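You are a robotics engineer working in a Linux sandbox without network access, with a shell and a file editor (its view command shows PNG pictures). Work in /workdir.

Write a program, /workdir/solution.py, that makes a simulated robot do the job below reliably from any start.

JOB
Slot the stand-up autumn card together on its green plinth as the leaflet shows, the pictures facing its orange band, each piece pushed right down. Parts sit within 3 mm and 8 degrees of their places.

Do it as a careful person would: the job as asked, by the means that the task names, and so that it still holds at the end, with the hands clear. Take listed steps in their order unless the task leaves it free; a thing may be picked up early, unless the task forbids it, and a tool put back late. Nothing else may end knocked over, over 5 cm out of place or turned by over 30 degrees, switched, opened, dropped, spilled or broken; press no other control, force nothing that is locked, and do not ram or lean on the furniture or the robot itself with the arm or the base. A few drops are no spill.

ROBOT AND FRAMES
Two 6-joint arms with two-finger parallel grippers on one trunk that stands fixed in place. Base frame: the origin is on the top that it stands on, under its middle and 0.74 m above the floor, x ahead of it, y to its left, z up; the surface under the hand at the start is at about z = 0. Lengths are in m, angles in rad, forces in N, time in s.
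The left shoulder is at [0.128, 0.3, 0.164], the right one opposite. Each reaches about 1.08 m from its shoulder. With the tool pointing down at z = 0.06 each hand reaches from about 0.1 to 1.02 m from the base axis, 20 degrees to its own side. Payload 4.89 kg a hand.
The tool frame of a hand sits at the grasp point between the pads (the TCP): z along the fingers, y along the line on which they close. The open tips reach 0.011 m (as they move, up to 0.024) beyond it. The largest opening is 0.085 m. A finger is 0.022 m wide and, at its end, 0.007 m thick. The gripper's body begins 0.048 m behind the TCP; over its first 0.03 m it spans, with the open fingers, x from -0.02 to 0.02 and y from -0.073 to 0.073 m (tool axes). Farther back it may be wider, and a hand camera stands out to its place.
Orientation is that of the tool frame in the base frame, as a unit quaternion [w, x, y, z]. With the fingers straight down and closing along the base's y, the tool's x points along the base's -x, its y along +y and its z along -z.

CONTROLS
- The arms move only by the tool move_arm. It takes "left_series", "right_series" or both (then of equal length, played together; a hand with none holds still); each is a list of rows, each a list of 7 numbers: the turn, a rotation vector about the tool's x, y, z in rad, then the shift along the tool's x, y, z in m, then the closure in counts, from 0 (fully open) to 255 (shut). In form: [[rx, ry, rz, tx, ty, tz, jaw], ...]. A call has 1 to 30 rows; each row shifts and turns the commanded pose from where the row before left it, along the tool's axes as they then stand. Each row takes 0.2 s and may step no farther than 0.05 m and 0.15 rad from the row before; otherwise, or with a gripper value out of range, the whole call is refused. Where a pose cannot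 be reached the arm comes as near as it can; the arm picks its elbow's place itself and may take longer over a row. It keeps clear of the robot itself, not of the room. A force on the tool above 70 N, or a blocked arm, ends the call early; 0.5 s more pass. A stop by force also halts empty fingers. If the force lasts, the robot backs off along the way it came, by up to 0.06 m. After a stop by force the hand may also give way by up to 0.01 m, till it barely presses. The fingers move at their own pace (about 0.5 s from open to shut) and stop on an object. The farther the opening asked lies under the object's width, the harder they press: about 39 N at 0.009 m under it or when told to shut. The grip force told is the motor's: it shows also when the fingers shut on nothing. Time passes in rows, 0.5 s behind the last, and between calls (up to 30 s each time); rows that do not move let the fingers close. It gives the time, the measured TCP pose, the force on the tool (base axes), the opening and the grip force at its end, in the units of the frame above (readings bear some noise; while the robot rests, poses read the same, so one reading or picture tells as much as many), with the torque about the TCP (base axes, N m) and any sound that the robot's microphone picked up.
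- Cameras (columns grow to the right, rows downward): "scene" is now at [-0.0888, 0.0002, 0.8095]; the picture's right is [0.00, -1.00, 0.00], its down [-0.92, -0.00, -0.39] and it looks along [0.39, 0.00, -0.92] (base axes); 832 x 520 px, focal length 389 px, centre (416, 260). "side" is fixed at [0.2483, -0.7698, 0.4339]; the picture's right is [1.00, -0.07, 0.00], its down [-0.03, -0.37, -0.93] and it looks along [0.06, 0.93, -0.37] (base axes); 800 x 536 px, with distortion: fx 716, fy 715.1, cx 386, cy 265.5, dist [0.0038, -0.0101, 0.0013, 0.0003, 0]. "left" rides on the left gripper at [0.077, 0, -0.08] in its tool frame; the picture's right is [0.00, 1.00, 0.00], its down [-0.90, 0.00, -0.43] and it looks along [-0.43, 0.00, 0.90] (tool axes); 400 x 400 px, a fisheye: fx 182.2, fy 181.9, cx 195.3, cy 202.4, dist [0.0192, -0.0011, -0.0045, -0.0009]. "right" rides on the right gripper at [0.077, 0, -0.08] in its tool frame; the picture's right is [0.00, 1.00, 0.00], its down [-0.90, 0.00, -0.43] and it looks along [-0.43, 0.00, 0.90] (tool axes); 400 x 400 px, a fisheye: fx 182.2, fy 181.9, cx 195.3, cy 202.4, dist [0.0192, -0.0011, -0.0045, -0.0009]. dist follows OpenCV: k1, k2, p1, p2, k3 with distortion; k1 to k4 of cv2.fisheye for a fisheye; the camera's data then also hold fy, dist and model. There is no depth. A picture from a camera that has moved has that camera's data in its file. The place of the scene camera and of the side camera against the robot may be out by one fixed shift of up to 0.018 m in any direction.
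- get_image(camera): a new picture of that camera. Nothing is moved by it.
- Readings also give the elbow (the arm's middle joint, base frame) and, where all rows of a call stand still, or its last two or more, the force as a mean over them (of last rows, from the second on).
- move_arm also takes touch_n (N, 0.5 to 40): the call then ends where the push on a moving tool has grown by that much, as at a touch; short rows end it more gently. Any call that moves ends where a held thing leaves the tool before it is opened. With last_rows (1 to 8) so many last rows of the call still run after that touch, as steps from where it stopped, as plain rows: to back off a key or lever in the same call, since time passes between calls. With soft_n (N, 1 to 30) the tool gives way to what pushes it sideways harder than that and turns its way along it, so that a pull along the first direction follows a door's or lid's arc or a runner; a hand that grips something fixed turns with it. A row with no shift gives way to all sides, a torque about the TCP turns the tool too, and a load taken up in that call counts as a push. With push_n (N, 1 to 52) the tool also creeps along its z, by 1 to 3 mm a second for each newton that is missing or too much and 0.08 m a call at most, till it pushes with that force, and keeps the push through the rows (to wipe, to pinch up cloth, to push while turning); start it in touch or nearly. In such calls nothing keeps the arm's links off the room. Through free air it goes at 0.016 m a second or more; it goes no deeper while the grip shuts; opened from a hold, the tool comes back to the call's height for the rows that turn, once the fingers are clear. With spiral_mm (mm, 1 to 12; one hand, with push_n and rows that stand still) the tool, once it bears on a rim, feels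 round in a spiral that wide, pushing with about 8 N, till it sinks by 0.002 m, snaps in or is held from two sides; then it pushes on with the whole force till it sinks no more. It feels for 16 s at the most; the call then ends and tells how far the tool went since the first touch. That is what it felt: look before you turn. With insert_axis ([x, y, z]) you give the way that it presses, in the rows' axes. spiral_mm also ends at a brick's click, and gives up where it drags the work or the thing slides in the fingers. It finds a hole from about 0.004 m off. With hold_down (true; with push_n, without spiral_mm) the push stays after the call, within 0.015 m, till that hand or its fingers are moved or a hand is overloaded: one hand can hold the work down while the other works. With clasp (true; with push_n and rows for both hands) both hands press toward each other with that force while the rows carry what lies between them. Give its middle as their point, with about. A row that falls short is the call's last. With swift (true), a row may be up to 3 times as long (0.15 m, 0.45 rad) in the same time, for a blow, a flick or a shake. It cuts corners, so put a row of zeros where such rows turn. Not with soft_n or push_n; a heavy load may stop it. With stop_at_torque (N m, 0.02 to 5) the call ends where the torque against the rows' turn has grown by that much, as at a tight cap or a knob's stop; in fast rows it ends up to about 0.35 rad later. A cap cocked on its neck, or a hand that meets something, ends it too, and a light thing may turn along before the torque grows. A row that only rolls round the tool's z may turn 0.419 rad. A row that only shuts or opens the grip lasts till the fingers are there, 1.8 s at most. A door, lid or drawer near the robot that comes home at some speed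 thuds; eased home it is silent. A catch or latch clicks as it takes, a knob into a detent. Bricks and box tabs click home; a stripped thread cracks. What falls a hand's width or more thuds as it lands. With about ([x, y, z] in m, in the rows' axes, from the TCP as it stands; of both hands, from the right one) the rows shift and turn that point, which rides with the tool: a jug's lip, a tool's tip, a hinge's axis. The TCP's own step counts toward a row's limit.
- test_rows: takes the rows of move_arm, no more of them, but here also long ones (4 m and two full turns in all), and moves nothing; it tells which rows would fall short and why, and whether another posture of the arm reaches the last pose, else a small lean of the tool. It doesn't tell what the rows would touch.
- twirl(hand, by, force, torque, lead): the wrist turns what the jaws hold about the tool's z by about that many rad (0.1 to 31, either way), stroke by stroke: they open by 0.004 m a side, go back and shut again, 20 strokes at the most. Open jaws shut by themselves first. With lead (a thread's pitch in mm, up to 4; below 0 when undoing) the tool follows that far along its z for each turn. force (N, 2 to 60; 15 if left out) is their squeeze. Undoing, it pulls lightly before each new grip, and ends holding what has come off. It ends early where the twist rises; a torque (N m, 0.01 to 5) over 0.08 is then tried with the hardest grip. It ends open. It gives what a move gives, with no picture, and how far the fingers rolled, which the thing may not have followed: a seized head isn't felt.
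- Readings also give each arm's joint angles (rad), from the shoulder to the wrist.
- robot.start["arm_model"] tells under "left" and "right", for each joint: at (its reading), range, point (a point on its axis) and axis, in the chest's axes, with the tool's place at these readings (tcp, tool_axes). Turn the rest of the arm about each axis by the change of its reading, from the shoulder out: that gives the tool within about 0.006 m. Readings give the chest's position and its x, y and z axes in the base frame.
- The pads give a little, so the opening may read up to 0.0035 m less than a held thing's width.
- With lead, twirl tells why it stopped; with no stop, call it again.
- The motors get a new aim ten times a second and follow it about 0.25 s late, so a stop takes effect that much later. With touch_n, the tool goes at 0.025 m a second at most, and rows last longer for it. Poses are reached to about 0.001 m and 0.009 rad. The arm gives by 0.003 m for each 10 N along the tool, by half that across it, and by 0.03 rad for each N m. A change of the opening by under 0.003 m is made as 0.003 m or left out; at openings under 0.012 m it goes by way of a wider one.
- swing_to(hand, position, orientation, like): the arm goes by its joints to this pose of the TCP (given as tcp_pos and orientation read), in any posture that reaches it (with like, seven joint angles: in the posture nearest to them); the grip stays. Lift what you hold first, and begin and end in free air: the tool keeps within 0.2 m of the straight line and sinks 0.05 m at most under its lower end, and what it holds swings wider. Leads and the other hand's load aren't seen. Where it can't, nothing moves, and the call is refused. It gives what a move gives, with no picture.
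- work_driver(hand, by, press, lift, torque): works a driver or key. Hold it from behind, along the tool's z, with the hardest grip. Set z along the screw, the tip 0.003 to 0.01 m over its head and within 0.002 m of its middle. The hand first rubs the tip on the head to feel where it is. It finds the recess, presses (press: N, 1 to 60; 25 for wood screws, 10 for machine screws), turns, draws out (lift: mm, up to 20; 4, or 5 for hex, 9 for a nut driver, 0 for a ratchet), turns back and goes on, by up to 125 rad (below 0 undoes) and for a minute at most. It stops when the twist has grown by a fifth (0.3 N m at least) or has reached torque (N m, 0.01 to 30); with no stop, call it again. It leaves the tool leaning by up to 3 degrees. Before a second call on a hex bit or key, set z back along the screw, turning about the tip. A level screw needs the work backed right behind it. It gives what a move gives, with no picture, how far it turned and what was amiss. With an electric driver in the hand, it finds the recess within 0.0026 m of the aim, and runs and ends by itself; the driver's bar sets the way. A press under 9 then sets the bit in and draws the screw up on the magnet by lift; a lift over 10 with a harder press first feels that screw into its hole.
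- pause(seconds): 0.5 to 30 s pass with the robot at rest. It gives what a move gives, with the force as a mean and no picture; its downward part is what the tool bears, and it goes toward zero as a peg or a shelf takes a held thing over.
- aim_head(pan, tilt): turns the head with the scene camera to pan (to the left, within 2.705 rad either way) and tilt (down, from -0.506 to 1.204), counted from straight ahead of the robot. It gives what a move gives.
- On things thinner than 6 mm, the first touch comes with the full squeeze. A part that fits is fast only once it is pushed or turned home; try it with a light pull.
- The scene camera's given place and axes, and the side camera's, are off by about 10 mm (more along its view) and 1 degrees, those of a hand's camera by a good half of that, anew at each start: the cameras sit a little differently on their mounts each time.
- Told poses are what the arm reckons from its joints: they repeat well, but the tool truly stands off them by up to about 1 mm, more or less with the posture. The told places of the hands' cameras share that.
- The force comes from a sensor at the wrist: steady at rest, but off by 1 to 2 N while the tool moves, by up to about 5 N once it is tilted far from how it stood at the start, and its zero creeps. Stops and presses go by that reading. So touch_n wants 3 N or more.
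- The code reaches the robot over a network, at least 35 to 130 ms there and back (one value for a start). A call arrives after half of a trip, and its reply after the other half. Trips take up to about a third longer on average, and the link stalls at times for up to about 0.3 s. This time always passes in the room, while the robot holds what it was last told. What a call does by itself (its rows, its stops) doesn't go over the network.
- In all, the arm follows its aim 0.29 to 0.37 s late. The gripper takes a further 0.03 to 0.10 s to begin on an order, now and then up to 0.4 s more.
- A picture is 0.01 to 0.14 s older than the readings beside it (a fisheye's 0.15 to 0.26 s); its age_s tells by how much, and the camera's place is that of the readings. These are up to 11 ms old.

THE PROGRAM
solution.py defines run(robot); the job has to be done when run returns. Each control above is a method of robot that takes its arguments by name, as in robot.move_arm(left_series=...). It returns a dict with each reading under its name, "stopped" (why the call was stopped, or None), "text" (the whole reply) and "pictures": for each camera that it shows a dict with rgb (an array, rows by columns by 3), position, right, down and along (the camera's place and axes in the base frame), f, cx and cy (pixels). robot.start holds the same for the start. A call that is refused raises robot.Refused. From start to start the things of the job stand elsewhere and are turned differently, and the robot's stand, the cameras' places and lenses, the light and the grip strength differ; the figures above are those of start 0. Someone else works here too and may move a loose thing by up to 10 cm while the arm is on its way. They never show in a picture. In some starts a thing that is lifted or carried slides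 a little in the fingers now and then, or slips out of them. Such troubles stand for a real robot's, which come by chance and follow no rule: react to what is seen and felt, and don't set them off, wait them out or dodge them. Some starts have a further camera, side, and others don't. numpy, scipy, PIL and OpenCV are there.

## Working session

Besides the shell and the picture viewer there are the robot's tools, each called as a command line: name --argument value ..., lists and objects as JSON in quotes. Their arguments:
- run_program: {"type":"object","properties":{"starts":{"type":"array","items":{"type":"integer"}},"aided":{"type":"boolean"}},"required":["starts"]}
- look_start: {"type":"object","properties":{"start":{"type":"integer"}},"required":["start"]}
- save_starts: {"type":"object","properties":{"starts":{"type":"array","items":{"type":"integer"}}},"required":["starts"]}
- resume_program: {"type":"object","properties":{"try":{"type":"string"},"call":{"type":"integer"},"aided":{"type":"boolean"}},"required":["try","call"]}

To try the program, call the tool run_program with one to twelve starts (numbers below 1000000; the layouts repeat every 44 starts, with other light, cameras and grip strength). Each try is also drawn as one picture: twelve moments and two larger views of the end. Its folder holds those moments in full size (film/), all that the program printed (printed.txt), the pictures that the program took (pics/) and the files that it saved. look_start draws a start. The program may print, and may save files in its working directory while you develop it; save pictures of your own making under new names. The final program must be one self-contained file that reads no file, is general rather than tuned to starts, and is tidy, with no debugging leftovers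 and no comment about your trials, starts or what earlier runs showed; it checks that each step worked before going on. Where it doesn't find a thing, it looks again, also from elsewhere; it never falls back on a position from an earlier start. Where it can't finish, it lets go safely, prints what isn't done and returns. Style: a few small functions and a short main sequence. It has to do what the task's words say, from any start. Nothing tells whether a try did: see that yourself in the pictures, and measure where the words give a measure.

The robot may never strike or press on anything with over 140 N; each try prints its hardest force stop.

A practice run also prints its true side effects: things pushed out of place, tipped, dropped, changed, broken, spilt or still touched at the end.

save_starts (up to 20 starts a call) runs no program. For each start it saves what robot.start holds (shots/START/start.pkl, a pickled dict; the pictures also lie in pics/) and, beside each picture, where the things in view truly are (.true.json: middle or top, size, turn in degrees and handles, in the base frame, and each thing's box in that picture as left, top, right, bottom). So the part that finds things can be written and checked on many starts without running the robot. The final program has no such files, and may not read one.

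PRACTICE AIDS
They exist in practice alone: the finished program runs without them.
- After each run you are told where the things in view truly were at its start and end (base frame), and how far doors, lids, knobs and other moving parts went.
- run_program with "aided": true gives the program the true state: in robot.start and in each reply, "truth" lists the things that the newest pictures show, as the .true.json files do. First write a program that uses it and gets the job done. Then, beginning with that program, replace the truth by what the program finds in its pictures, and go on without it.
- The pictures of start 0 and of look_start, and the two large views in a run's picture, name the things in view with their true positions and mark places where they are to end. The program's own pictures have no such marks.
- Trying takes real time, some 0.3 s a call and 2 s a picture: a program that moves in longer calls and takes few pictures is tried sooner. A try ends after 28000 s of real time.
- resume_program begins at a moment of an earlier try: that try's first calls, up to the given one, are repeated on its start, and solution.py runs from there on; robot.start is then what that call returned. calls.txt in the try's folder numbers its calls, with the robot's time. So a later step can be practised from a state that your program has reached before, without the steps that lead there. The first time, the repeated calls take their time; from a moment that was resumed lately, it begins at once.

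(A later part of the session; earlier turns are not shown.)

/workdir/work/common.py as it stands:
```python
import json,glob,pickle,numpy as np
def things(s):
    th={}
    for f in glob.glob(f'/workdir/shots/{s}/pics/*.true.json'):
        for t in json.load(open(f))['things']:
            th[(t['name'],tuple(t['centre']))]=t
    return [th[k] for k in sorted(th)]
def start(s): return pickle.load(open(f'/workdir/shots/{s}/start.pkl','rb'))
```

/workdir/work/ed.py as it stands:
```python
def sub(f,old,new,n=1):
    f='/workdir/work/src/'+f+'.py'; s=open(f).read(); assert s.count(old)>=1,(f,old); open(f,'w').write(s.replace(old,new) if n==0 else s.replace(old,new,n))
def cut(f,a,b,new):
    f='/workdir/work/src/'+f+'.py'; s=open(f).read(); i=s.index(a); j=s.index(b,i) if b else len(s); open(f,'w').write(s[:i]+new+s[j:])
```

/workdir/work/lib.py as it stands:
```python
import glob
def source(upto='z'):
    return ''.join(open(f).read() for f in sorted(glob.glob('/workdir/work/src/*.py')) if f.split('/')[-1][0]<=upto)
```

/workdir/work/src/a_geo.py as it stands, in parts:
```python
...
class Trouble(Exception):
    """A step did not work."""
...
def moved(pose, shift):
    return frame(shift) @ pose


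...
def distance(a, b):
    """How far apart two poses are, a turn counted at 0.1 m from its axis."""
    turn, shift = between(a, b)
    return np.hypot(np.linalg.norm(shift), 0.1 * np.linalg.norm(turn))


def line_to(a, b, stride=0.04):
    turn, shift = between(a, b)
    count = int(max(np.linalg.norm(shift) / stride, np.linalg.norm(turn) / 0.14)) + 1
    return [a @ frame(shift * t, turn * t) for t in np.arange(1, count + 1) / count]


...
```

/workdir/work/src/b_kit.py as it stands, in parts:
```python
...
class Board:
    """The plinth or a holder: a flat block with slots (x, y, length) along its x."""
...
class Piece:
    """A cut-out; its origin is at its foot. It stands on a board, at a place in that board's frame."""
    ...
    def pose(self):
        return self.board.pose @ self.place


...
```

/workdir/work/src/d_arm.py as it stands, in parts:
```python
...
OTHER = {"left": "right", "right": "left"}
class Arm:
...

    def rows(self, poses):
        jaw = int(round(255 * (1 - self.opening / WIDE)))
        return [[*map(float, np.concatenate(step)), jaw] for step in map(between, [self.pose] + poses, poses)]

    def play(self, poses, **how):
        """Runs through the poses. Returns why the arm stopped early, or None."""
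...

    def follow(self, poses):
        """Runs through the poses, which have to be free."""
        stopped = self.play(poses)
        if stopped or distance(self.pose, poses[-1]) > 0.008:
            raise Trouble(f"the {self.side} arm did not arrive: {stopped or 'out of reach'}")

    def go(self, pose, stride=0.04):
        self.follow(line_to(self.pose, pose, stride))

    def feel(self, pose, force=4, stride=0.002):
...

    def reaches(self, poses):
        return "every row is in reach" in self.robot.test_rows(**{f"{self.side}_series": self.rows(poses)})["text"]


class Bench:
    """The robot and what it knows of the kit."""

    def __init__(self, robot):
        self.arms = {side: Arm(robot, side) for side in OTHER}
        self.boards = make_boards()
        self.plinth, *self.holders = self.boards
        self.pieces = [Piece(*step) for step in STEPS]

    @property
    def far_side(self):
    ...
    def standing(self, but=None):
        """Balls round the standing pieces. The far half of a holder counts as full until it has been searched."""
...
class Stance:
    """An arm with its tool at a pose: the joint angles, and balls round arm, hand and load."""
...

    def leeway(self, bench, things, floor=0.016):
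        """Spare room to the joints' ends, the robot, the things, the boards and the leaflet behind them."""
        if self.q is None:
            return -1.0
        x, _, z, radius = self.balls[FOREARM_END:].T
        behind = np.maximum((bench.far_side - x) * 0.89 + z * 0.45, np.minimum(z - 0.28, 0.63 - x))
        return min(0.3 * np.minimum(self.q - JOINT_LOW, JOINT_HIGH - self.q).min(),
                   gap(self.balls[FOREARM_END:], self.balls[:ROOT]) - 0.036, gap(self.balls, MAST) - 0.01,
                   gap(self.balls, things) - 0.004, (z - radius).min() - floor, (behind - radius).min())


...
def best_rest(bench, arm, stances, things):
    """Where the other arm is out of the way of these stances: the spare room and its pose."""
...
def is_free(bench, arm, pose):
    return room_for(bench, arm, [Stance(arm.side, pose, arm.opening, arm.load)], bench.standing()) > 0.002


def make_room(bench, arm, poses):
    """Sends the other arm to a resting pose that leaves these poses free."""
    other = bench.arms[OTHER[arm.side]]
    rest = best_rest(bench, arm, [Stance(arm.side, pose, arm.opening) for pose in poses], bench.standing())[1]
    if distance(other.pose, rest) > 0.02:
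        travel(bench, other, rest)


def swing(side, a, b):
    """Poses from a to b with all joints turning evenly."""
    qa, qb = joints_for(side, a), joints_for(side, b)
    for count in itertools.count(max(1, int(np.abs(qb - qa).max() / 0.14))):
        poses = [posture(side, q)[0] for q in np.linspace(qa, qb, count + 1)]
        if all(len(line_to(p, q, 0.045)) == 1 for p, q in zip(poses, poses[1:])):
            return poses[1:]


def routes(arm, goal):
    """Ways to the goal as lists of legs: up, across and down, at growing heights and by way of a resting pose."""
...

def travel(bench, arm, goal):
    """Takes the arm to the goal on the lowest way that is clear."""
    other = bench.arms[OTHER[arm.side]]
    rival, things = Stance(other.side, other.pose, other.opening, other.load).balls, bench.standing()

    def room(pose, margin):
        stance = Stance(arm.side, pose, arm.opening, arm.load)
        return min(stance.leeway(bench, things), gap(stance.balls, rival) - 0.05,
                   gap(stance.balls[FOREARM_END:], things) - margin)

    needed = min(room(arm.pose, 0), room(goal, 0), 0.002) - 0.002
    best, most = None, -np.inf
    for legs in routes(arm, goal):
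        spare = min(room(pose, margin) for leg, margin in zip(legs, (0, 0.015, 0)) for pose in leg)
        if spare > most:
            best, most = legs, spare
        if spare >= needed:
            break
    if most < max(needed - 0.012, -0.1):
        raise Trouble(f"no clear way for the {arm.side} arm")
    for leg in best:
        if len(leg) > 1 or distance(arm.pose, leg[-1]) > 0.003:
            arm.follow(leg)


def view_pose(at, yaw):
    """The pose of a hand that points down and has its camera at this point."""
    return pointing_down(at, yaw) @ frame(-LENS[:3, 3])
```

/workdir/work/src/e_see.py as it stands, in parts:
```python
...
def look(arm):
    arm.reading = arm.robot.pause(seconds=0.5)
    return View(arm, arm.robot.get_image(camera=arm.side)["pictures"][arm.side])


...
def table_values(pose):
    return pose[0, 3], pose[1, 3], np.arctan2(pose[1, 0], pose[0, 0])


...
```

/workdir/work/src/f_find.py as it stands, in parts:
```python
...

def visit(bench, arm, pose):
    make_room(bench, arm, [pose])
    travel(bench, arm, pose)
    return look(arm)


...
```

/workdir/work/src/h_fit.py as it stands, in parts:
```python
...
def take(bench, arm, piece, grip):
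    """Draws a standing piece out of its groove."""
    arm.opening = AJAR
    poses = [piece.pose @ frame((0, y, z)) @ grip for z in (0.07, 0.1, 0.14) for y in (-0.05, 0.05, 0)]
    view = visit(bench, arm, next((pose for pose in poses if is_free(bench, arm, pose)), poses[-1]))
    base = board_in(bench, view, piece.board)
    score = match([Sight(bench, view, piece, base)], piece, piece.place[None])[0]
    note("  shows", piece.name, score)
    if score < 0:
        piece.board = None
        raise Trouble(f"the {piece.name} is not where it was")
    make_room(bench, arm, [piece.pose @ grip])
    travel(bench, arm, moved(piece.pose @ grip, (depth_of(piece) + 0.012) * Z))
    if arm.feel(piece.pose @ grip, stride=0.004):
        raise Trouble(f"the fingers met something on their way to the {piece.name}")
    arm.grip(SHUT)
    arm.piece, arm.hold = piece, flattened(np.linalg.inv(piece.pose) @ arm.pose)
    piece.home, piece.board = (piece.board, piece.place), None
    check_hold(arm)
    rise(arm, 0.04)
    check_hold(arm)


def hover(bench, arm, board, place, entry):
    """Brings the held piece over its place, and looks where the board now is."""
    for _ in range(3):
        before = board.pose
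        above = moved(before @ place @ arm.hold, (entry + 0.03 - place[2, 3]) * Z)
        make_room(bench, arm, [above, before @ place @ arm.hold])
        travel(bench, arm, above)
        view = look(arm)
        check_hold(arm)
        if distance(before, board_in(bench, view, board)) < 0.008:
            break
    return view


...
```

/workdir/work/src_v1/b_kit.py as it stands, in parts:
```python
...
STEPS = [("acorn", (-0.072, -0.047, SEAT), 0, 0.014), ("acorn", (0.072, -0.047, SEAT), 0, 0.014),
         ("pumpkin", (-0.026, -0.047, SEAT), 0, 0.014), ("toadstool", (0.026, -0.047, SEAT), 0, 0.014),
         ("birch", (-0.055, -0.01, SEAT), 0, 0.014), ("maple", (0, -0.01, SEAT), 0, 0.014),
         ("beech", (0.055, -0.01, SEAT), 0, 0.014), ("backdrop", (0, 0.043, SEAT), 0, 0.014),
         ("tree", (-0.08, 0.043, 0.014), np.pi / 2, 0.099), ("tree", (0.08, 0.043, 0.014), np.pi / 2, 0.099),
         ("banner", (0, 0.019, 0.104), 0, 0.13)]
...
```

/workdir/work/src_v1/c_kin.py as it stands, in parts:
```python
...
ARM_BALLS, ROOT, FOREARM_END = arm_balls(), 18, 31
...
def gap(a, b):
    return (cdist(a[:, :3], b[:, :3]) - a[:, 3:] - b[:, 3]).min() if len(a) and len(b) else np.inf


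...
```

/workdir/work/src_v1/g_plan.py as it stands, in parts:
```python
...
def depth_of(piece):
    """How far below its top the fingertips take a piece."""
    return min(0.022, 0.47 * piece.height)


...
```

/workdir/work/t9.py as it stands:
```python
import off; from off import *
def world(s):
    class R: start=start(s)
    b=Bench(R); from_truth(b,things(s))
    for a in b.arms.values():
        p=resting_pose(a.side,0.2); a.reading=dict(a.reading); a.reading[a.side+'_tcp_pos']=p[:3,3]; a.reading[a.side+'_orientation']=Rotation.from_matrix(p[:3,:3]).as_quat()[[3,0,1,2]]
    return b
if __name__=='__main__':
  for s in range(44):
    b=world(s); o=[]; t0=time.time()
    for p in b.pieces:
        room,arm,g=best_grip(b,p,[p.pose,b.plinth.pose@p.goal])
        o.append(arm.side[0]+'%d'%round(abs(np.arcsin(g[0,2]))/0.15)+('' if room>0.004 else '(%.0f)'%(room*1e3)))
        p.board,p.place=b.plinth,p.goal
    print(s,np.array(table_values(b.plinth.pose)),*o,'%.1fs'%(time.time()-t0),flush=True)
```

View /workdir/start0/pics/000_scene.png

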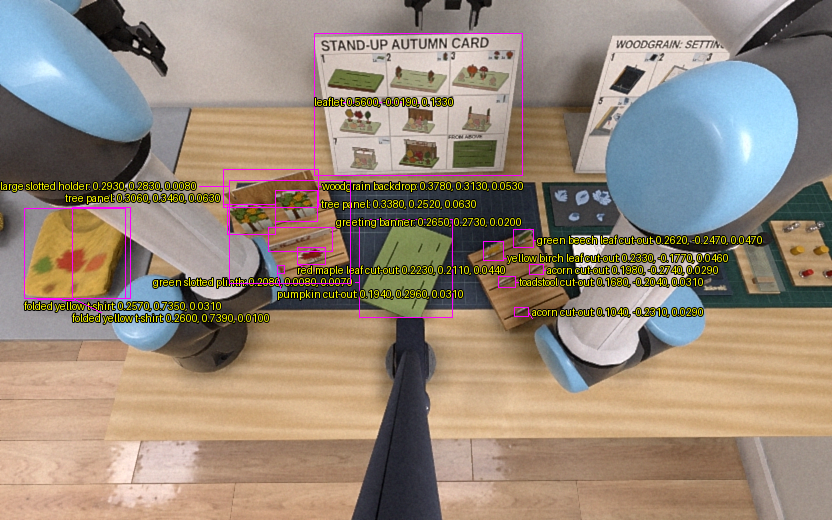

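```bash
cd /workdir/work; cat fake.py off.py aid.py t8.py; ls; sed -n 1,60p /workdir/runs/015_start8/notes.txt | cut -c1-200 | tail -5; grep -v "  see" /workdir/runs/015_start8/notes.txt | tail -70 | cut -c1-170
```

```text
# a kinematic stand-in for the robot, to catch slips of the pen before a real try
import sys; sys.path.insert(0,'/workdir/work')
import numpy as np
from scipy.spatial.transform import Rotation as Rot
from common import things,start
class Fake:
    class Refused(Exception): pass
    def __init__(s,n):
        s.start=dict(start(n)); s.start['truth']=things(n); s.r={k:v for k,v in s.start.items() if k!='pictures'}; s.calls=0
    def move_arm(s,**kw):
        s.r=dict(s.r); s.calls+=1
        for h in('left','right'):
            rows=kw.get(h+'_series')
            if rows is None: continue
            assert 1<=len(rows)<=30
            w,x,y,z=s.r[h+'_orientation']; R=Rot.from_quat([x,y,z,w]); p=np.array(s.r[h+'_tcp_pos'])
            for r in rows:
                assert np.linalg.norm(r[:3])<=0.15 and np.linalg.norm(r[3:6])<=0.05 and 0<=r[6]<=255,r
                p=p+R.apply(r[3:6]); R=R*Rot.from_rotvec(r[:3])
            s.r[h+'_tcp_pos']=p.tolist(); s.r[h+'_orientation']=R.as_quat()[[3,0,1,2]].tolist(); s.r['clock']+=0.2*len(rows)+0.5
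        s.r['stopped']=None
        return s.r
    def pause(s,seconds): s.r=dict(s.r); s.r['clock']+=seconds; return s.r
    def test_rows(s,**kw): return {'text':'every row is in reach'}
    def get_image(s,camera): return {'pictures':s.start['pictures'],'truth':[]}
if __name__=='__main__':
    import os; os.chdir('/tmp'); G={}; exec(open('/workdir/solution.py').read(),G)
    for n in map(int,sys.argv[1:]): print('start',n); f=Fake(n); G['run'](f); print(f.calls,'calls')
# offline access to logged pictures
import sys; sys.path.insert(0,'/workdir/work')
from lib import source; exec(source()); exec(open('/workdir/work/aid.py').read())
from common import things,start
import time
def load(run):
    L=pickle.load(open(f'/workdir/runs/{run}/log.pkl','rb')); s=int(run.split('start')[1])
    class R: start=L[0][3]
    bench=Bench(R); from_truth(bench,[t for l in L[::-1] for t in (l[4] or [])]+things(s%44))
    V=[]
    for tag,side,c,rd,tr in L:
        a=bench.arms[side]; a.reading=rd; a.opening=round(float(a.read('grip_width')),3); v=View(a,c); v.tag=tag; V.append(v)
    return bench,V
def diff(a,b,sym=False):
    d=np.array(table_values(np.linalg.inv(b)@a)); m=np.pi if sym else 2*np.pi
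    d[2]=(d[2]+m/2)%m-m/2
    return d*[1e3,1e3,180/np.pi]
RUNS=['011_start%d'%s for s in(0,1,2,4,8,10,26,27)]
def prepared(r):
    bench,V=load(r)
    for a in bench.arms.values():
        vs=[v for v in V if v.tag=='calib' and v.arm is a]
        if vs: p,a.mount,sh=fit_mount(vs,bench.plinth,bench.plinth.pose,np.empty((0,4)),(16,10,6,3,1.5,1.5)); a.calibrated=True
    return bench,V
import pickle
np.set_printoptions(precision=2,suppress=True,linewidth=160)
HOME={'small holder':[('acorn',-0.036,-0.07),('toadstool',-0.036,0),('acorn',0.04,0),('birch',-0.036,0.07),('beech',0.04,0.07)],
      'large holder':[('pumpkin',-0.045,-0.09),('maple',0.045,-0.09),('banner',0,-0.03),('tree',-0.05,0.03),('tree',0.05,0.03),('backdrop',0,0.09)]}
def from_truth(bench,T):
    pick=lambda n:[t for t in T if n in t['name']]
    for b,n in zip(bench.boards,('plinth','small slotted','large slotted')):
        t=pick(n)
        if t: b.pose=frame([*t[0]['centre'][:2],0],np.radians(t[0]['yaw'])*Z)
        else:
            for nm,*loc in HOME[b.name]:
                if nm not in('acorn','tree') and pick(nm):
                    t=pick(nm)[0]; b.pose=frame([*t['centre'][:2],0],np.radians(t['yaw'])*Z)@frame([-loc[0],-loc[1],0])
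    for b in bench.holders:
        b.searched=True
        for n,x,y in HOME[b.name]:
            p=[p for p in bench.pieces if p.name==n and p.board is None]
            if p and b.pose is not None: p[0].board=b; p[0].place=frame([x,y,0.005])
import off; from off import *
for r in RUNS:
    bench,V=prepared(r); t0=time.time()
    for p in bench.pieces: p.board=None
    for h in bench.holders: h.searched=False
    views={h:[(v,fit_board(v,h,h.pose,np.empty((0,4)),(12,6,3,1.5))[0]) for v in V if v.tag==h.name and v.arm.calibrated] for h in bench.holders}
    print(r,[[round(fit_board(v,h,b,np.empty((0,4)),(1.5,))[1],2) for v,b in views[h]] for h in views])
    sort_out(bench,views); t0=time.time()-t0
    def err(p):
        return min((abs(x-p.place[0,3])+abs(y-p.place[1,3])+(p.place[0,0]<0),p.place[0,3]-x) for n,x,y in HOME[p.board.name] if n==p.name)
    print('  %.1fs'%t0,*['%s:%s'%(p.name[:3],'%+.1f(%.0f,%.1f)'%(err(p)[1]*1e3,*np.array(locate(bench,p,views[p.board]))[[0,2]]*[1,57.3]) if p.board and err(p)[0]<0.01 else 'WRONG') for p in bench.pieces])
    out=[]
    for v in V:
        ps=[p for p in bench.pieces if p.name==v.tag]
        if ps and v.arm.calibrated:
            p=min(ps,key=lambda p:np.linalg.norm(p.pose[:2,3]-v.tool[:2,3]))
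            b,sh=fit_board(v,p.board,p.board.pose,bench.standing())
            s,x,l=locate(bench,p,[(v,b)]); out.append('%s:%+.1f(%.0f,%.1f)%.2f'%(p.name[:3],(err(p)[1]+x)*1e3,s,l*57.3,sh))
    print('  single',*out)
a.png
aid.py
avg.png
b.png
base.py
build.py
cal1.py
cal2.py
cal6.pkl
cam.py
common.py
dd.py
ed.py
exp1.py
exp2.py
exp3.py
exp4.py
exp5.py
exp6.py
exp7.py
exp8.py
fake.py
feas.py
fit.py
gt016.pkl
kin.py
lib.py
loose1.py
loose2.py
montage.py
off.py
probe.py
run1.py
scene0.png
scene1.png
scene2.png
scene3.png
side0.png
side1.png
side2.png
side3.png
sil.py
smoke.py
spy.py
src
src_v1
t1.py
t10.py
t11.py
t12.py
t13.py
t14.py
t15.py
t16.py
t17.py
t18.py
t19.py
t2.py
t20.py
t21.py
t22.py
t3.py
t4.py
t5.py
t6.py
t7.py
t8.py
t9.py
x1.py
x2.py
 352.0 PLAN birch left 5.00 0.00
 356.0   see 192 small holder 0.92 [-0.1  0.  -0. ]
 356.0   shows birch 27.92
 369.2 HELD birch d=[ 0.3  0.  -0.4] yaw-0 tilt0 z[0.044, 0.126]
 369.2   see 201 plinth 0.98 [-0.2  0.3  0.3]
 746.2   lean 2.29
 754.7   lower tree 48.40
 758.5 OFF backdrop d=[  1.  -20.4   4.5] yaw-9 tilt36 z[0.006, 0.107]
 758.5 OFF tree d=[-19.8  -1.5   6. ] yaw-13 tilt37 z[0.014, 0.143]
 758.5 HELD tree d=[-0.1  0.1 -5.1] yaw+0 tilt1 z[0.123, 0.24]
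 758.5   lean 1.72
 767.4   lower tree 46.00
 774.9 OFF beech d=[-1.1 -3.1 -0. ] yaw+0 tilt5 z[0.004, 0.088]
 774.9 OFF backdrop d=[  1.1 -19.6   4.5] yaw-9 tilt37 z[0.006, 0.106]
 774.9 OFF tree d=[-18.9  -1.6   6. ] yaw-13 tilt37 z[0.014, 0.143]
 774.9 HELD tree d=[ 0.2  0.3 -5. ] yaw+0 tilt1 z[0.038, 0.155]
 780.3   lower tree 6.20
 785.8   lower tree 5.70
 790.5   lower tree 16.00
 794.0 HELD tree d=[-0.1  0.5  0.4] yaw+0 tilt1 z[0.046, 0.163]
 799.6   lower tree 0.00
 817.3 OFF backdrop d=[  1.3 -17.6   5.5] yaw-10 tilt34 z[0.007, 0.107]
 817.3 OFF tree d=[-13.9  -2.    7. ] yaw-7 tilt34 z[0.014, 0.144]
 817.3 TROUBLE 459 the tree did not go into its place
 831.4 OFF backdrop d=[  1.1 -19.6   4.5] yaw-10 tilt36 z[0.006, 0.106]
 831.4 OFF tree d=[-16.9  -1.8   7. ] yaw-5 tilt36 z[0.014, 0.144]
 858.1 OFF acorn d=[2.3 4.  0. ] yaw-1 tilt0 z[0.004, 0.052]
 858.1 OFF acorn d=[2.6 4.1 0. ] yaw-1 tilt0 z[0.004, 0.052]
 858.1 OFF pumpkin d=[ 2.3  3.2 -0.3] yaw+0 tilt0 z[0.004, 0.057]
 858.1 OFF toadstool d=[1.5 4.  0. ] yaw-1 tilt0 z[0.004, 0.056]
 858.1 OFF birch d=[ 2.5  3.  -0. ] yaw+0 tilt1 z[0.004, 0.086]
 858.1 OFF beech d=[ 1.6  0.3 -0. ] yaw+0 tilt5 z[0.004, 0.088]
 858.1 OFF backdrop d=[  3.7 -16.4   4.5] yaw-10 tilt36 z[0.006, 0.106]
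 858.1 OFF tree d=[-14.   -4.4   7. ] yaw-5 tilt36 z[0.014, 0.144]
 858.1 boards [338.9 481.2   3.5] [281.3 249.7 107.5] [193.6 729.   68.8]
 858.1 PLAN tree left 5.00 0.00
 871.4   shows tree 34.11
 884.2 HELD tree d=[ 0.  -0.2  0.1] yaw-0 tilt0 z[0.128, 0.244]
 884.2   lean 2.30
 892.8   lower tree 43.20
 896.2   lower tree 35.30
 898.9 OFF maple d=[-2.1 -3.   0.3] yaw-1 tilt4 z[0.004, 0.082]
 898.9 OFF beech d=[-1.1 -4.6 -0. ] yaw-1 tilt5 z[0.004, 0.088]
 898.9 OFF backdrop d=[  0.4 -17.1   5.5] yaw-13 tilt35 z[0.007, 0.107]
 898.9 OFF tree d=[-10.4  -1.3   7. ] yaw-9 tilt35 z[0.014, 0.144]
 898.9 HELD tree d=[-0.3  0.2  0.4] yaw+0 tilt0 z[0.13, 0.246]
 898.9   lean 1.69
 907.6   lower tree 43.30
 911.3   lower tree 30.90
 913.9 PLAN banner left 5.00 0.00
 919.9 OFF backdrop d=[-4.9 -5.8  0.5] yaw-18 tilt38 z[0.014, 0.091]
 919.9 OFF tree d=[-0.7  9.1  6. ] yaw-7 tilt38 z[0.014, 0.142]
 919.9   shows banner 57.56
 936.6 MOVED plinth (0.34, 0.484, 3.0) -> (0.341, 0.497, -2.0)
 936.6 OFF acorn d=[-0.6 19.8  1. ] yaw-5 tilt7 z[0.004, 0.054]
 936.6 OFF acorn d=[-3.1  7.   0. ] yaw-5 tilt0 z[0.004, 0.052]
 936.6 OFF pumpkin d=[-2.7 16.4 -0.3] yaw-5 tilt0 z[0.004, 0.057]
 936.6 OFF toadstool d=[-3.9 11.6  0. ] yaw-6 tilt0 z[0.004, 0.056]
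 936.6 OFF birch d=[ 4.3 15.7  1. ] yaw-5 tilt8 z[0.003, 0.09]
 936.6 OFF maple d=[ 2.1 11.8  0.3] yaw-5 tilt5 z[0.003, 0.083]
 936.6 OFF beech d=[-0.1  5.8 -0. ] yaw-5 tilt4 z[0.004, 0.088]
 936.6 OFF backdrop d=[  5.9   8.6 -17.5] yaw-5 tilt90 z[0.014, 0.055]
 936.6 OFF tree d=[-27.3  -1.5 -28. ] yaw-99 tilt90 z[0.014, 0.075]
 936.6 HELD banner d=[-0.1 -0.5  0.1] yaw-0 tilt0 z[0.159, 0.19]
 938.9 OFF acorn d=[ 2.7 -0.4  1. ] yaw+0 tilt7 z[0.004, 0.054]
 938.9 OFF birch d=[ 4.2 -2.6  1. ] yaw+0 tilt8 z[0.003, 0.09]
 938.9 OFF maple d=[ 2.2 -1.4  0.3] yaw+0 tilt5 z[0.003, 0.083]
 938.9 OFF backdrop d=[  1.1  -4.4 -17.5] yaw+0 tilt90 z[0.014, 0.055]
 938.9 HELD banner d=[ 0.1 -0.3 -0.4] yaw+0 tilt0 z[0.16, 0.191]
 938.9   lean -4.01
 944.0   lower banner 20.80
 949.6   lower banner -5.80
 955.1 OFF backdrop d=[  1.   -4.5 -17.5] yaw+0 tilt90 z[0.014, 0.055]
 955.1 OFF banner d=[  2.8  -0.4 -55. ] yaw+0 tilt19 z[0.018, 0.111]
 966.0 END 536 11
```

```bash
cd /workdir/work; grep -v "  see" /workdir/runs/015_start8/notes.txt | awk '$1>520 && $1<760' | cut -c1-150; echo; grep -v "  see" /workdir/runs/015_start0/notes.txt | cut -c1-150 | tail -42; cat /workdir/runs/015_start8/calls.txt | sed -n '385,392p' | cut -c1-300
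```

```text
 521.7   lower tree 0.10
 524.3 PLAN tree left 5.00 0.00
 535.6 OFF birch d=[ 1.4 -3.9 -0. ] yaw-0 tilt4 z[0.004, 0.086]
 535.6 OFF tree d=[-0.9 -0.2 -0. ] yaw-0 tilt0 z[0.014, 0.13]
 535.6   shows tree 33.17
 548.7 HELD tree d=[ 0.8  0.1 -4. ] yaw+0 tilt1 z[0.125, 0.243]
 548.7   lean -0.11
 557.2   lower tree 50.40
 559.9 OFF backdrop d=[1.4 1.1 6.5] yaw+1 tilt4 z[0.004, 0.112]
 559.9 OFF tree d=[ 0.5  0.1 -0. ] yaw+1 tilt4 z[0.014, 0.13]
 559.9 HELD tree d=[ 0.8  0.1 -3.8] yaw+1 tilt1 z[0.124, 0.241]
 559.9   lean -1.80
 566.9   lower tree 64.60
 570.4 OFF backdrop d=[ 1.  -3.5 58.5] yaw+0 tilt2 z[0.06, 0.16]
 570.4 HELD tree d=[ 1.   0.2 -3.9] yaw+1 tilt1 z[0.125, 0.241]
 570.4   lean -0.97
 577.6   lower tree 64.00
 580.1 OFF birch d=[-0.4 -1.7 -0. ] yaw+0 tilt5 z[0.004, 0.086]
 580.1 OFF backdrop d=[  1.4 -13.2   9.5] yaw+2 tilt13 z[0.014, 0.107]
 580.1 OFF tree d=[-20.6  -1.4   7. ] yaw+4 tilt12 z[0.016, 0.142]
 580.1 HELD tree d=[ 0.7  0.2 -3.7] yaw+0 tilt1 z[0.124, 0.241]
 580.1   lean 2.29
 587.3   lower tree 61.40
 590.8 OFF backdrop d=[  3.2 -14.7   8.5] yaw+0 tilt17 z[0.014, 0.106]
 590.8 OFF tree d=[-20.   -3.3   6. ] yaw-2 tilt16 z[0.014, 0.142]
 590.8 HELD tree d=[ 1.4 -0.2 -3.7] yaw+0 tilt1 z[0.124, 0.241]
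 590.8   lean 2.29
 594.8   lower tree 93.80
 601.9 OFF backdrop d=[  2.6 -14.6   7.5] yaw-1 tilt19 z[0.012, 0.105]
 601.9 OFF tree d=[-20.9  -1.7   7. ] yaw-4 tilt18 z[0.014, 0.143]
 601.9 HELD tree d=[ 1.1  0.6 -9.3] yaw+0 tilt1 z[0.037, 0.154]
 606.8   lower tree 9.90
 612.4   lower tree 9.40
 617.2   lower tree 19.70
 620.5 OFF backdrop d=[  1.6 -14.5   6.5] yaw-1 tilt19 z[0.011, 0.105]
 620.5 OFF tree d=[-20.9  -1.7   7. ] yaw-2 tilt18 z[0.014, 0.143]
 620.5 HELD tree d=[ 1.1 -0.3  0.5] yaw-0 tilt1 z[0.046, 0.163]
 626.5   lower tree -0.30
 640.8 OFF tree d=[-19.9  -1.7   7. ] yaw+4 tilt18 z[0.014, 0.143]
 644.1 OFF backdrop d=[  1.6 -14.5   7.5] yaw-1 tilt18 z[0.011, 0.106]
 644.1 OFF tree d=[-20.   -2.7   6. ] yaw+9 tilt18 z[0.014, 0.143]
 644.1 TROUBLE 365 the tree did not go into its place
 686.4 OFF acorn d=[ 3.3  9.6 -0. ] yaw+0 tilt0 z[0.004, 0.052]
 686.4 OFF acorn d=[ 3.6 11.3 -0. ] yaw+0 tilt0 z[0.004, 0.052]
 686.4 OFF pumpkin d=[ 3.4 10.2 -0.3] yaw+1 tilt0 z[0.004, 0.057]
 686.4 OFF toadstool d=[ 2.5 10.6 -0. ] yaw+0 tilt0 z[0.004, 0.056]
 686.4 OFF birch d=[ 3.   6.8 -0. ] yaw+1 tilt5 z[0.004, 0.086]
 686.4 OFF maple d=[ 2.4 12.   0.3] yaw+1 tilt4 z[0.004, 0.082]
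 686.4 OFF beech d=[ 2.4 11.2 -0. ] yaw+1 tilt0 z[0.004, 0.088]
 686.4 OFF backdrop d=[ 4.2 -5.   7.5] yaw+0 tilt18 z[0.011, 0.106]
 686.4 OFF tree d=[-11.5  -5.5   7. ] yaw+11 tilt18 z[0.014, 0.143]
 686.4 boards [338.7 474.9   2.9] [281.6 249.2 107.5] [193.5 728.3  68.7]
 686.4 PLAN tree left 5.00 0.00
 699.6   shows tree 48.74
 712.4 HELD tree d=[ 0.3  0.5 -5.7] yaw+0 tilt2 z[0.122, 0.24]
 714.7 OFF birch d=[-0.5 -1.9 -0. ] yaw+0 tilt5 z[0.004, 0.086]
 714.7 OFF backdrop d=[  1.2 -14.4   7.5] yaw-1 tilt18 z[0.011, 0.106]
 714.7 OFF tree d=[-19.9  -2.4   7. ] yaw+10 tilt18 z[0.014, 0.143]
 714.7 HELD tree d=[-0.1  0.5 -5.7] yaw-0 tilt2 z[0.123, 0.24]
 714.7   lean 2.29
 721.8   lower tree 62.70
 724.3 OFF maple d=[-1.1  3.6  0.3] yaw+0 tilt4 z[0.004, 0.082]
 724.3 OFF backdrop d=[  1.7 -22.6  55.5] yaw+4 tilt20 z[0.057, 0.156]
 724.3 HELD tree d=[ 0.2 -0.3 -5.7] yaw+0 tilt1 z[0.123, 0.24]
 724.3   lean 2.29
 731.5   lower tree 62.20
 734.0 OFF birch d=[ 0.3 -3.  -0. ] yaw+0 tilt6 z[0.003, 0.087]
 734.0 OFF beech d=[-1.5 -2.9 -0. ] yaw+0 tilt5 z[0.004, 0.088]
 734.0 OFF backdrop d=[ -0.9 -29.4   0.5] yaw+1 tilt38 z[0.014, 0.091]
 734.0 HELD tree d=[ 0.6  0.1 -5.6] yaw+0 tilt1 z[0.122, 0.24]
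 734.0   lean 2.29
 742.4   lower tree 49.60
 746.2 OFF backdrop d=[ -0.5 -24.3   1.5] yaw-5 tilt37 z[0.013, 0.092]
 746.2 OFF tree d=[-38.4   2.9   6. ] yaw-6 tilt38 z[0.014, 0.143]
 746.2 HELD tree d=[-0.3  0.1 -5.5] yaw+0 tilt2 z[0.122, 0.24]
 746.2   lean 2.29
 754.7   lower tree 48.40
 758.5 OFF backdrop d=[  1.  -20.4   4.5] yaw-9 tilt36 z[0.006, 0.107]
 758.5 OFF tree d=[-19.8  -1.5   6. ] yaw-13 tilt37 z[0.014, 0.143]
 758.5 HELD tree d=[-0.1  0.1 -5.1] yaw+0 tilt1 z[0.123, 0.24]
 758.5   lean 1.72

 432.0   lean -0.69
 440.4   lower tree 43.00
 446.7   lower tree 4.90
 449.2 PLAN tree left 5.00 0.00
 456.1 OFF backdrop d=[-1.   1.6  0.5] yaw-1 tilt0 z[0.004, 0.099]
 456.1 OFF tree d=[ 2.6  0.3 -0. ] yaw-1 tilt0 z[0.014, 0.13]
 456.1   shows tree 27.88
 462.7 STOP 264 stopped in row 3 (left hand): the held thing left the tool; the commanded pose is now the measured one
 462.7 TROUBLE 264 the left arm did not arrive: stopped in row 3 (left hand): the held thing left the tool; the commanded pose is now the measured one
 462.7 HELD tree d=[  2.1  -0.9 -39.6] yaw-0 tilt0 z[0.005, 0.121]
 483.5 OFF acorn d=[-9.2  9.7  0. ] yaw+0 tilt0 z[0.004, 0.052]
 483.5 OFF acorn d=[-10.2  11.8   0. ] yaw+0 tilt0 z[0.004, 0.052]
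 483.5 OFF pumpkin d=[-9.5  9.9 -0.3] yaw+0 tilt0 z[0.004, 0.057]
 483.5 OFF toadstool d=[-8.5 11.1  0. ] yaw+0 tilt0 z[0.004, 0.056]
 483.5 OFF birch d=[-10.3   9.1  -0. ] yaw+0 tilt0 z[0.004, 0.086]
 483.5 OFF maple d=[-10.1  10.1   0.3] yaw+0 tilt0 z[0.004, 0.081]
 483.5 OFF beech d=[-10.   11.1  -0. ] yaw+0 tilt0 z[0.004, 0.088]
 483.5 OFF backdrop d=[-10.4  10.4   0.5] yaw+0 tilt0 z[0.004, 0.099]
 483.5 OFF tree d=[ 9.9  9.5 -0. ] yaw+0 tilt0 z[0.014, 0.13]
 532.2 boards [217.3  -6.1 -23.4] [ 181.7 -237.2  113.1] [294.6 282.7 109.2]
 532.2 PLAN tree left 5.00 0.00
 536.3   shows tree 50.35
 549.6 HELD tree d=[0.8 0.8 0.5] yaw-0 tilt0 z[0.129, 0.246]
 551.8 OFF backdrop d=[-1.6  1.4  0.5] yaw-1 tilt0 z[0.004, 0.099]
 551.8 OFF tree d=[ 2.2  0.8 -0. ] yaw-1 tilt0 z[0.014, 0.13]
 551.8 HELD tree d=[ 0.2  1.3 -0.4] yaw+0 tilt1 z[0.129, 0.246]
 551.8   lean -0.39
 560.1   lower tree 43.00
 566.8   lower tree 0.10
 569.3 PLAN banner left 5.00 0.00
 575.4 OFF acorn d=[-3.4  1.5  0. ] yaw-1 tilt0 z[0.004, 0.052]
 575.4 OFF tree d=[ 2.6  1.  -0. ] yaw-1 tilt0 z[0.014, 0.13]
 575.4 OFF tree d=[ 1.   1.5 -0. ] yaw+0 tilt0 z[0.014, 0.13]
 575.4   shows banner 59.47
 585.7 HELD banner d=[-0.4  0.1  0.1] yaw+0 tilt0 z[0.16, 0.191]
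 585.7   lean -0.48
 590.7   lower banner 20.20
 595.4   lower banner 0.00
 600.7 OFF backdrop d=[-0.8  0.4  0.5] yaw-0 tilt0 z[0.004, 0.099]
 600.7 OFF tree d=[ 0.7  0.9 -0. ] yaw+1 tilt0 z[0.014, 0.13]
 600.7 OFF tree d=[ 0.4  0.5 -0. ] yaw+1 tilt0 z[0.014, 0.13]
 611.7 END 354 11
385 699.6 s pause
386 699.7 s get_image
387 701.1 s move_arm
388 703.7 s move_arm
389 705.0 s move_arm
390 706.2 s move_arm
391 711.1 s move_arm
392 712.4 s pause
```

```bash
cd /workdir/work; python - <<'E'
from PIL import Image
import glob
print(glob.glob('/workdir/runs/015_start0/*'), glob.glob('/workdir/runs/015_start0/film/*'))
E
grep -h "HELD" /workdir/runs/015_start*/notes.txt | awk '{print $3,$4,$5,$6,$7,$8,$9}' | tr -d '[]' | sed 's/d=//' | awk '{ if (($2>1.5||$2<-1.5||$4>1.5||$4<-1.5)) print }' | uniq | head -50
```

```text
['/workdir/runs/015_start0/film', '/workdir/runs/015_start0/calls.txt', '/workdir/runs/015_start0/solution.py', '/workdir/runs/015_start0/notes.txt', '/workdir/runs/015_start0/printed.txt', '/workdir/runs/015_start0/pics', '/workdir/runs/015_start0/log.pkl', '/workdir/runs/015_start0/film.png'] ['/workdir/runs/015_start0/film/05_174s.png', '/workdir/runs/015_start0/film/06_222s.png', '/workdir/runs/015_start0/film/08_344s.png', '/workdir/runs/015_start0/film/03_93s.png', '/workdir/runs/015_start0/film/04_124s.png', '/workdir/runs/015_start0/film/10_549s.png', '/workdir/runs/015_start0/film/00_0s.png', '/workdir/runs/015_start0/film/09_447s.png', '/workdir/runs/015_start0/film/07_275s.png', '/workdir/runs/015_start0/film/11_612s.png', '/workdir/runs/015_start0/film/02_62s.png', '/workdir/runs/015_start0/film/01_26s.png']
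birch -0.3 0.1 -4.7 yaw+0 tilt1 z0.04,
tree  1.2 1.3 -4.4 yaw-0 tilt2
tree  2.1 -0.9 -39.6 yaw-0 tilt0
birch -0.3 -0.1 -6.5 yaw-0 tilt0 z0.037,
backdrop  0.9 -0.1 -39.1 yaw+0 tilt1
backdrop  0.3 0.4 -6.8 yaw+0 tilt0
tree  1.6 -0.3 0.1 yaw+0 tilt0
acorn -17.2 0.1 -0.4 yaw+0 tilt1 z0.043,
acorn -16.3 0.2 -0.3 yaw+0 tilt0 z0.044,
acorn -16.6 -0.1 0.  yaw+0 tilt0
acorn -16.3 -0. -0.4 yaw+0 tilt0 z0.044,
acorn -3.2 0.8 -0.1 yaw-0 tilt0 z0.044,
acorn -3.1 0.5 0.1 yaw+0 tilt0 z0.044,
acorn -3.5 -0.2 0.3 yaw+0 tilt1 z0.044,
acorn -2.4 0.4 -0.2 yaw+0 tilt0 z0.045,
toadstool -22.2 0.6 -0.4 yaw-0 tilt0 z0.045,
toadstool -22.9 0.7 -0.3 yaw+0 tilt2 z0.045,
toadstool -22.9 0.5 0.5 yaw+0 tilt2 z0.044,
toadstool -21.9 0.5 -0.1 yaw+0 tilt2 z0.045,
pumpkin  1.4 -29.3 -163.  yaw+4
beech -0.6 -0. -3.9 yaw-0 tilt1 z0.041,
tree  29.4 -30.2 -124.6 yaw+60 tilt90
tree  2. 0.6 -0.2 yaw-1 tilt0
birch  0.5 1.5 -39.4 yaw+0 tilt3
banner -41.8 28.8 -64.3 yaw-12 tilt0 z0.015,
acorn  1.8 0.3 -0.6 yaw-0 tilt1
acorn  -0.9 -0.7 -39.7 yaw-0 tilt0
pumpkin  0.2 0.3 -3.5 yaw-0 tilt0
maple  0.9 0.1 -3.2 yaw+0 tilt0
backdrop  -0.7 0.2 -39.4 yaw-1 tilt0
toadstool  0.3 0.7 -2.9 yaw-0 tilt0
beech  -65. 30. -166.1 yaw+59 tilt90
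pumpkin  0.3 0.2 -40.  yaw-1
backdrop  0.2 0.3 -6.  yaw+0
tree  0.8 0.1 -4.  yaw+0
tree  0.8 0.1 -3.8 yaw+1 tilt1
tree  1. 0.2 -3.9 yaw+1 tilt1
tree  0.7 0.2 -3.7 yaw+0 tilt1
tree  1.4 -0.2 -3.7 yaw+0 tilt1
tree  1.1 0.6 -9.3 yaw+0 tilt1
tree  0.3 0.5 -5.7 yaw+0 tilt2
tree -0.1 0.5 -5.7 yaw-0 tilt2 z0.123,
tree  0.2 -0.3 -5.7 yaw+0 tilt1
tree  0.6 0.1 -5.6 yaw+0 tilt1
tree -0.3 0.1 -5.5 yaw+0 tilt2 z0.122,
tree -0.1 0.1 -5.1 yaw+0 tilt1 z0.123,
tree  0.2 0.3 -5.  yaw+0
```

```bash
cd /workdir/work; cp -r src src_v2; cat > e1.py <<'E'
from ed import *
cut('d_arm','def make_room(','def swing(','')
cut('d_arm','def travel(','def view_pose(','''def clear_way(bench, arm, goal, room_left):
    """The legs of the lowest clear way to the goal; room_left(stances) tells how much room the other arm leaves."""
    things = bench.standing()

    def room(legs, margins):
        stances = [(arm.stance(pose), margin) for leg, margin in zip(legs, margins) for pose in leg]
        return min(room_left([stance for stance, _ in stances]),
                   *(min(stance.leeway(bench, things), gap(stance.balls[FOREARM_END:], things) - margin)
                     for stance, margin in stances))

    needed = min(room([[arm.pose, goal]], [0]), 0.002) - 0.002
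    best, most = None, -np.inf
    for legs in routes(arm, goal):
        spare = room(legs, (0, 0.015, 0))
        if spare > most:
            best, most = legs, spare
        if spare >= needed:
            break
    if most < max(needed - 0.012, -0.1):
        raise Trouble(f"there is no clear way for the {arm.side} arm")
    return best


def go_round(bench, arm, goal):
    """Takes the arm to the goal while the other one stays where it is."""
    other = bench.arms[OTHER[arm.side]]
    rival = other.stance(other.pose).balls
    arm.follow(*clear_way(bench, arm, goal, lambda stances: min(gap(s.balls, rival) for s in stances) - 0.05))


def travel(bench, arm, goal, *then):
    """Takes the arm to the goal, once the other one rests clear of the way and of the poses that follow."""
    other, things, later = bench.arms[OTHER[arm.side]], bench.standing(), [arm.stance(pose) for pose in then]
    legs = clear_way(bench, arm, goal, lambda stances: best_rest(bench, arm, stances + later, things)[0])
    rest = best_rest(bench, arm, [arm.stance(pose) for leg in legs for pose in leg] + later, things)[1]
    if distance(other.pose, rest) > 0.02:
        go_round(bench, other, rest)
    arm.follow(*legs)


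''')
sub('d_arm','''    def follow(self, poses):
        """Runs through the poses, which have to be free."""
        stopped = self.play(poses)
        if stopped or distance(self.pose, poses[-1]) > 0.008:
            raise Trouble(f"the {self.side} arm did not arrive: {stopped or 'out of reach'}")

    def go(self, pose, stride=0.04):
        self.follow(line_to(self.pose, pose, stride))
''','''    def follow(self, *legs):
        """Runs through each list of poses, which have to be free, and halts after it."""
        for poses in legs:
            if len(poses) > 1 or distance(self.pose, poses[0]) > 0.0005:
                stopped = self.play(poses)
                if stopped or distance(self.pose, poses[-1]) > 0.008:
                    raise Trouble(f"the {self.side} arm did not arrive: {stopped or 'out of reach'}")

    def go(self, pose, stride=0.04):
        self.follow(line_to(self.pose, pose, stride))
''')
cut('d_arm','\n    def reaches(','\n\nclass Bench','')
sub('d_arm','''    def rows(self''','''    def stance(self, pose):
        return Stance(self.side, pose, self.opening, self.load)

    def rows(self''')
sub('d_arm','[Stance(arm.side, pose, arm.opening, arm.load)]','[arm.stance(pose)]')
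sub('d_arm','''        self.pieces = [Piece(*step) for step in STEPS]
''','''        self.table = Board("table", (0, 0), 0, [])
        self.table.pose = np.eye(4)
        self.pieces = [Piece(*step) for step in STEPS]
''')
sub('d_arm','''    def leeway(self, bench, things, floor=0.016):''','''    def leeway(self, bench, things):''')
sub('d_arm','(z - radius).min() - floor','(z - radius).min() - 0.016')
sub('f_find','''def visit(bench, arm, pose):
    make_room(bench, arm, [pose])
    travel(bench, arm, pose)
''','''def visit(bench, arm, pose, *then):
    travel(bench, arm, pose, *then)
''')
sub('f_find','''    make_room(bench, arm, poses)
    views = [visit(bench, arm, pose) for pose in poses]''','''    views = [visit(bench, arm, pose, *poses) for pose in poses]''')
sub('h_fit','''    make_room(bench, arm, [piece.pose @ grip])
    travel(bench, arm, moved(piece.pose @ grip, (depth_of(piece) + 0.012) * Z))''','''    travel(bench, arm, moved(piece.pose @ grip, (depth_of(piece) + 0.012) * Z), piece.pose @ grip)''')
sub('h_fit','''        make_room(bench, arm, [above, before @ place @ arm.hold])
        travel(bench, arm, above)
        view = look(arm)
''','''        view = visit(bench, arm, above, before @ place @ arm.hold)
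''')
E
python e1.py; grep -n "make_room\|reaches(" src/*.py; cat > t23.py <<'E'
from t9 import *
# which boards can each arm calibrate on, and which groove places can it reach
for s in range(44):
    b=world(s); o=[]
    for a in b.arms.values():
        for bd in b.boards:
            n=sum(is_free(b,a,view_pose(bd.pose[:3,3]+0.23*Z,yaw)) for yaw in np.arange(12)*np.pi/6)
            o.append('%2d'%n)
        o.append('|')
    print(s,*['(%.2f %5.2f %4.0f)'%(*bd.pose[:2,3],np.degrees(table_values(bd.pose)[2])) for bd in b.boards],*o,flush=True)
E
OMP_NUM_THREADS=1 python t23.py
```

```text
0 (0.21  0.01  -22) (0.18 -0.24  -67) (0.29  0.28  -71) 12  7  9 | 12  7  7 |
1 (0.23  0.35   93) (0.30  0.12  -87) (0.24  0.63 -113)  5 11 11 |  1 12  0 |
2 (0.33 -0.05 -172) (0.36 -0.44  -80) (0.18  0.21  -90) 12  2  9 | 12 11  1 |
3 (0.22 -0.03  -39) (0.36 -0.28 -103) (0.33  0.25 -105) 11  9 12 | 12 11  8 |
4 (0.18  0.04  -10) (0.21 -0.18  -67) (0.32  0.34  -67) 12 10 11 | 11 11  5 |
5 (0.40 -0.04  107) (0.33 -0.28  -97) (0.27  0.23  -79) 12  8 11 | 11 11  8 |
6 (0.31  0.06   41) (0.38 -0.18  -81) (0.33  0.33  -86) 12 12 12 | 12 12  5 |
7 (0.24 -0.04  169) (0.36 -0.44  -80) (0.29  0.26  -74) 12  2 11 | 12 11  7 |
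8 (0.34  0.48    3) (0.36  0.06  -80) (0.19  0.73 -111) 11 11 11 |  0 12  0 |
9 (0.23 -0.03  164) (0.28 -0.28  -82) (0.35  0.25 -111) 12  7 12 | 12  9 10 |
10 (0.23  0.01  179) (0.19 -0.22  -56) (0.25  0.26 -105) 12 10  9 | 12  9  7 |
11 (0.22 -0.11  179) (0.36 -0.49  -80) (0.18  0.18  -98) 11  0  9 | 12 12 11 |
12 (0.28 -0.04   13) (0.36 -0.44  -80) (0.22  0.24  -92) 12  2  9 | 12 11  8 |
13 (0.21 -0.01 -167) (0.31 -0.23  -91) (0.36  0.25  -84) 12 10 12 | 12 12 11 |
14 (0.30  0.03   22) (0.19 -0.21 -109) (0.30  0.30  -72) 12  9  9 | 12  9  5 |
15 (0.29 -0.08  -31) (0.34 -0.33  -83) (0.31  0.17  -88) 12  5 12 | 12 12 11 |
16 (0.23  0.06    1) (0.27 -0.16 -109) (0.26  0.32  -69) 12 11  7 | 11 11  0 |
17 (0.29 -0.01   25) (0.26 -0.23  -90) (0.28  0.26  -98) 12  8 11 | 12 11  7 |
18 (0.33  0.47  159) (0.36  0.06  -80) (0.26  0.74  -61) 10 11 12 |  0 12  0 |
19 (0.19 -0.07  160) (0.26 -0.28  -98) (0.36  0.21 -100) 11  6 12 | 12  8 12 |
20 (0.36 -0.03  154) (0.29 -0.27  -93) (0.36  0.22  -91) 12  7 12 | 11 10 11 |
21 (0.34 -0.05 -117) (0.24 -0.29  -84) (0.28  0.22  -95) 12  5 12 | 12  8  8 |
22 (0.26 -0.09  156) (0.37 -0.30  -91) (0.35  0.20  -94) 11  9 12 | 12 11 11 |
23 (0.34 -0.07 -107) (0.26 -0.31  -89) (0.21  0.20  -89) 12  4 10 | 11  7  9 |
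24 (0.26 -0.04   42) (0.34 -0.29  -97) (0.28  0.25  -74) 12  8 11 | 12 11  8 |
25 (0.21 -0.01 -176) (0.27 -0.24  -92) (0.29  0.25  -70) 12  8 12 | 12 11  8 |
26 (0.19 -0.05  -62) (0.26 -0.28  -86) (0.23  0.22  -92) 11  6 10 | 12  8  8 |
27 (0.15 -0.09   91) (0.36 -0.49  -80) (0.28  0.20 -126) 11  0 12 | 12 12 10 |
28 (0.33 -0.04  135) (0.37 -0.28  -84) (0.33  0.26  -60) 12 10 12 | 12 11  8 |
29 (0.34 -0.06 -169) (0.29 -0.28  -88) (0.19  0.23  -92) 12  7  9 | 11  9  0 |
30 (0.28  0.08  149) (0.21 -0.18  -75) (0.31  0.36  -68) 12 10  9 | 12 11  4 |
31 (0.34 -0.05 -128) (0.36 -0.44  -80) (0.29  0.22  -94) 12  2 12 | 12 11  9 |
32 (0.30 -0.09 -174) (0.36 -0.44  -80) (0.20  0.15 -100) 12  2 12 | 11 11 11 |
33 (0.34 -0.05  -25) (0.36 -0.44  -80) (0.21  0.23  -96) 12  2  9 | 11 11  8 |
34 (0.24 -0.05  135) (0.24 -0.28  -83) (0.26  0.23  -82) 12  6 11 | 12  8  8 |
35 (0.26 -0.05  -30) (0.36 -0.44  -80) (0.35  0.24  -89) 12  2 12 | 12 11 11 |
36 (0.33 -0.06   16) (0.28 -0.33  -95) (0.33  0.20  -98) 12  5 12 | 11  9 11 |
37 (0.29  0.01  -28) (0.33 -0.22  -96) (0.32  0.30 -118) 12 11 11 | 12 12  6 |
38 (0.26  0.08  156) (0.22 -0.18 -116) (0.34  0.32  -87) 12 11 12 | 12 11  5 |
39 (0.32 -0.05  165) (0.35 -0.28 -100) (0.26  0.23  -80) 12  9 11 | 12 11  8 |
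40 (0.34 -0.02   -5) (0.38 -0.24  -92) (0.28  0.24 -110) 12 11 12 | 12 12  8 |
41 (0.27 -0.04  -50) (0.30 -0.28  -90) (0.31  0.26  -90) 12  7 12 | 12  9  8 |
42 (0.24 -0.04  -67) (0.31 -0.28  -83) (0.32  0.24 -106) 12  8 12 | 12 11  9 |
43 (0.20 -0.07    1) (0.36 -0.44  -80) (0.33  0.23  -67) 11  2 12 | 12 11 11 |
```

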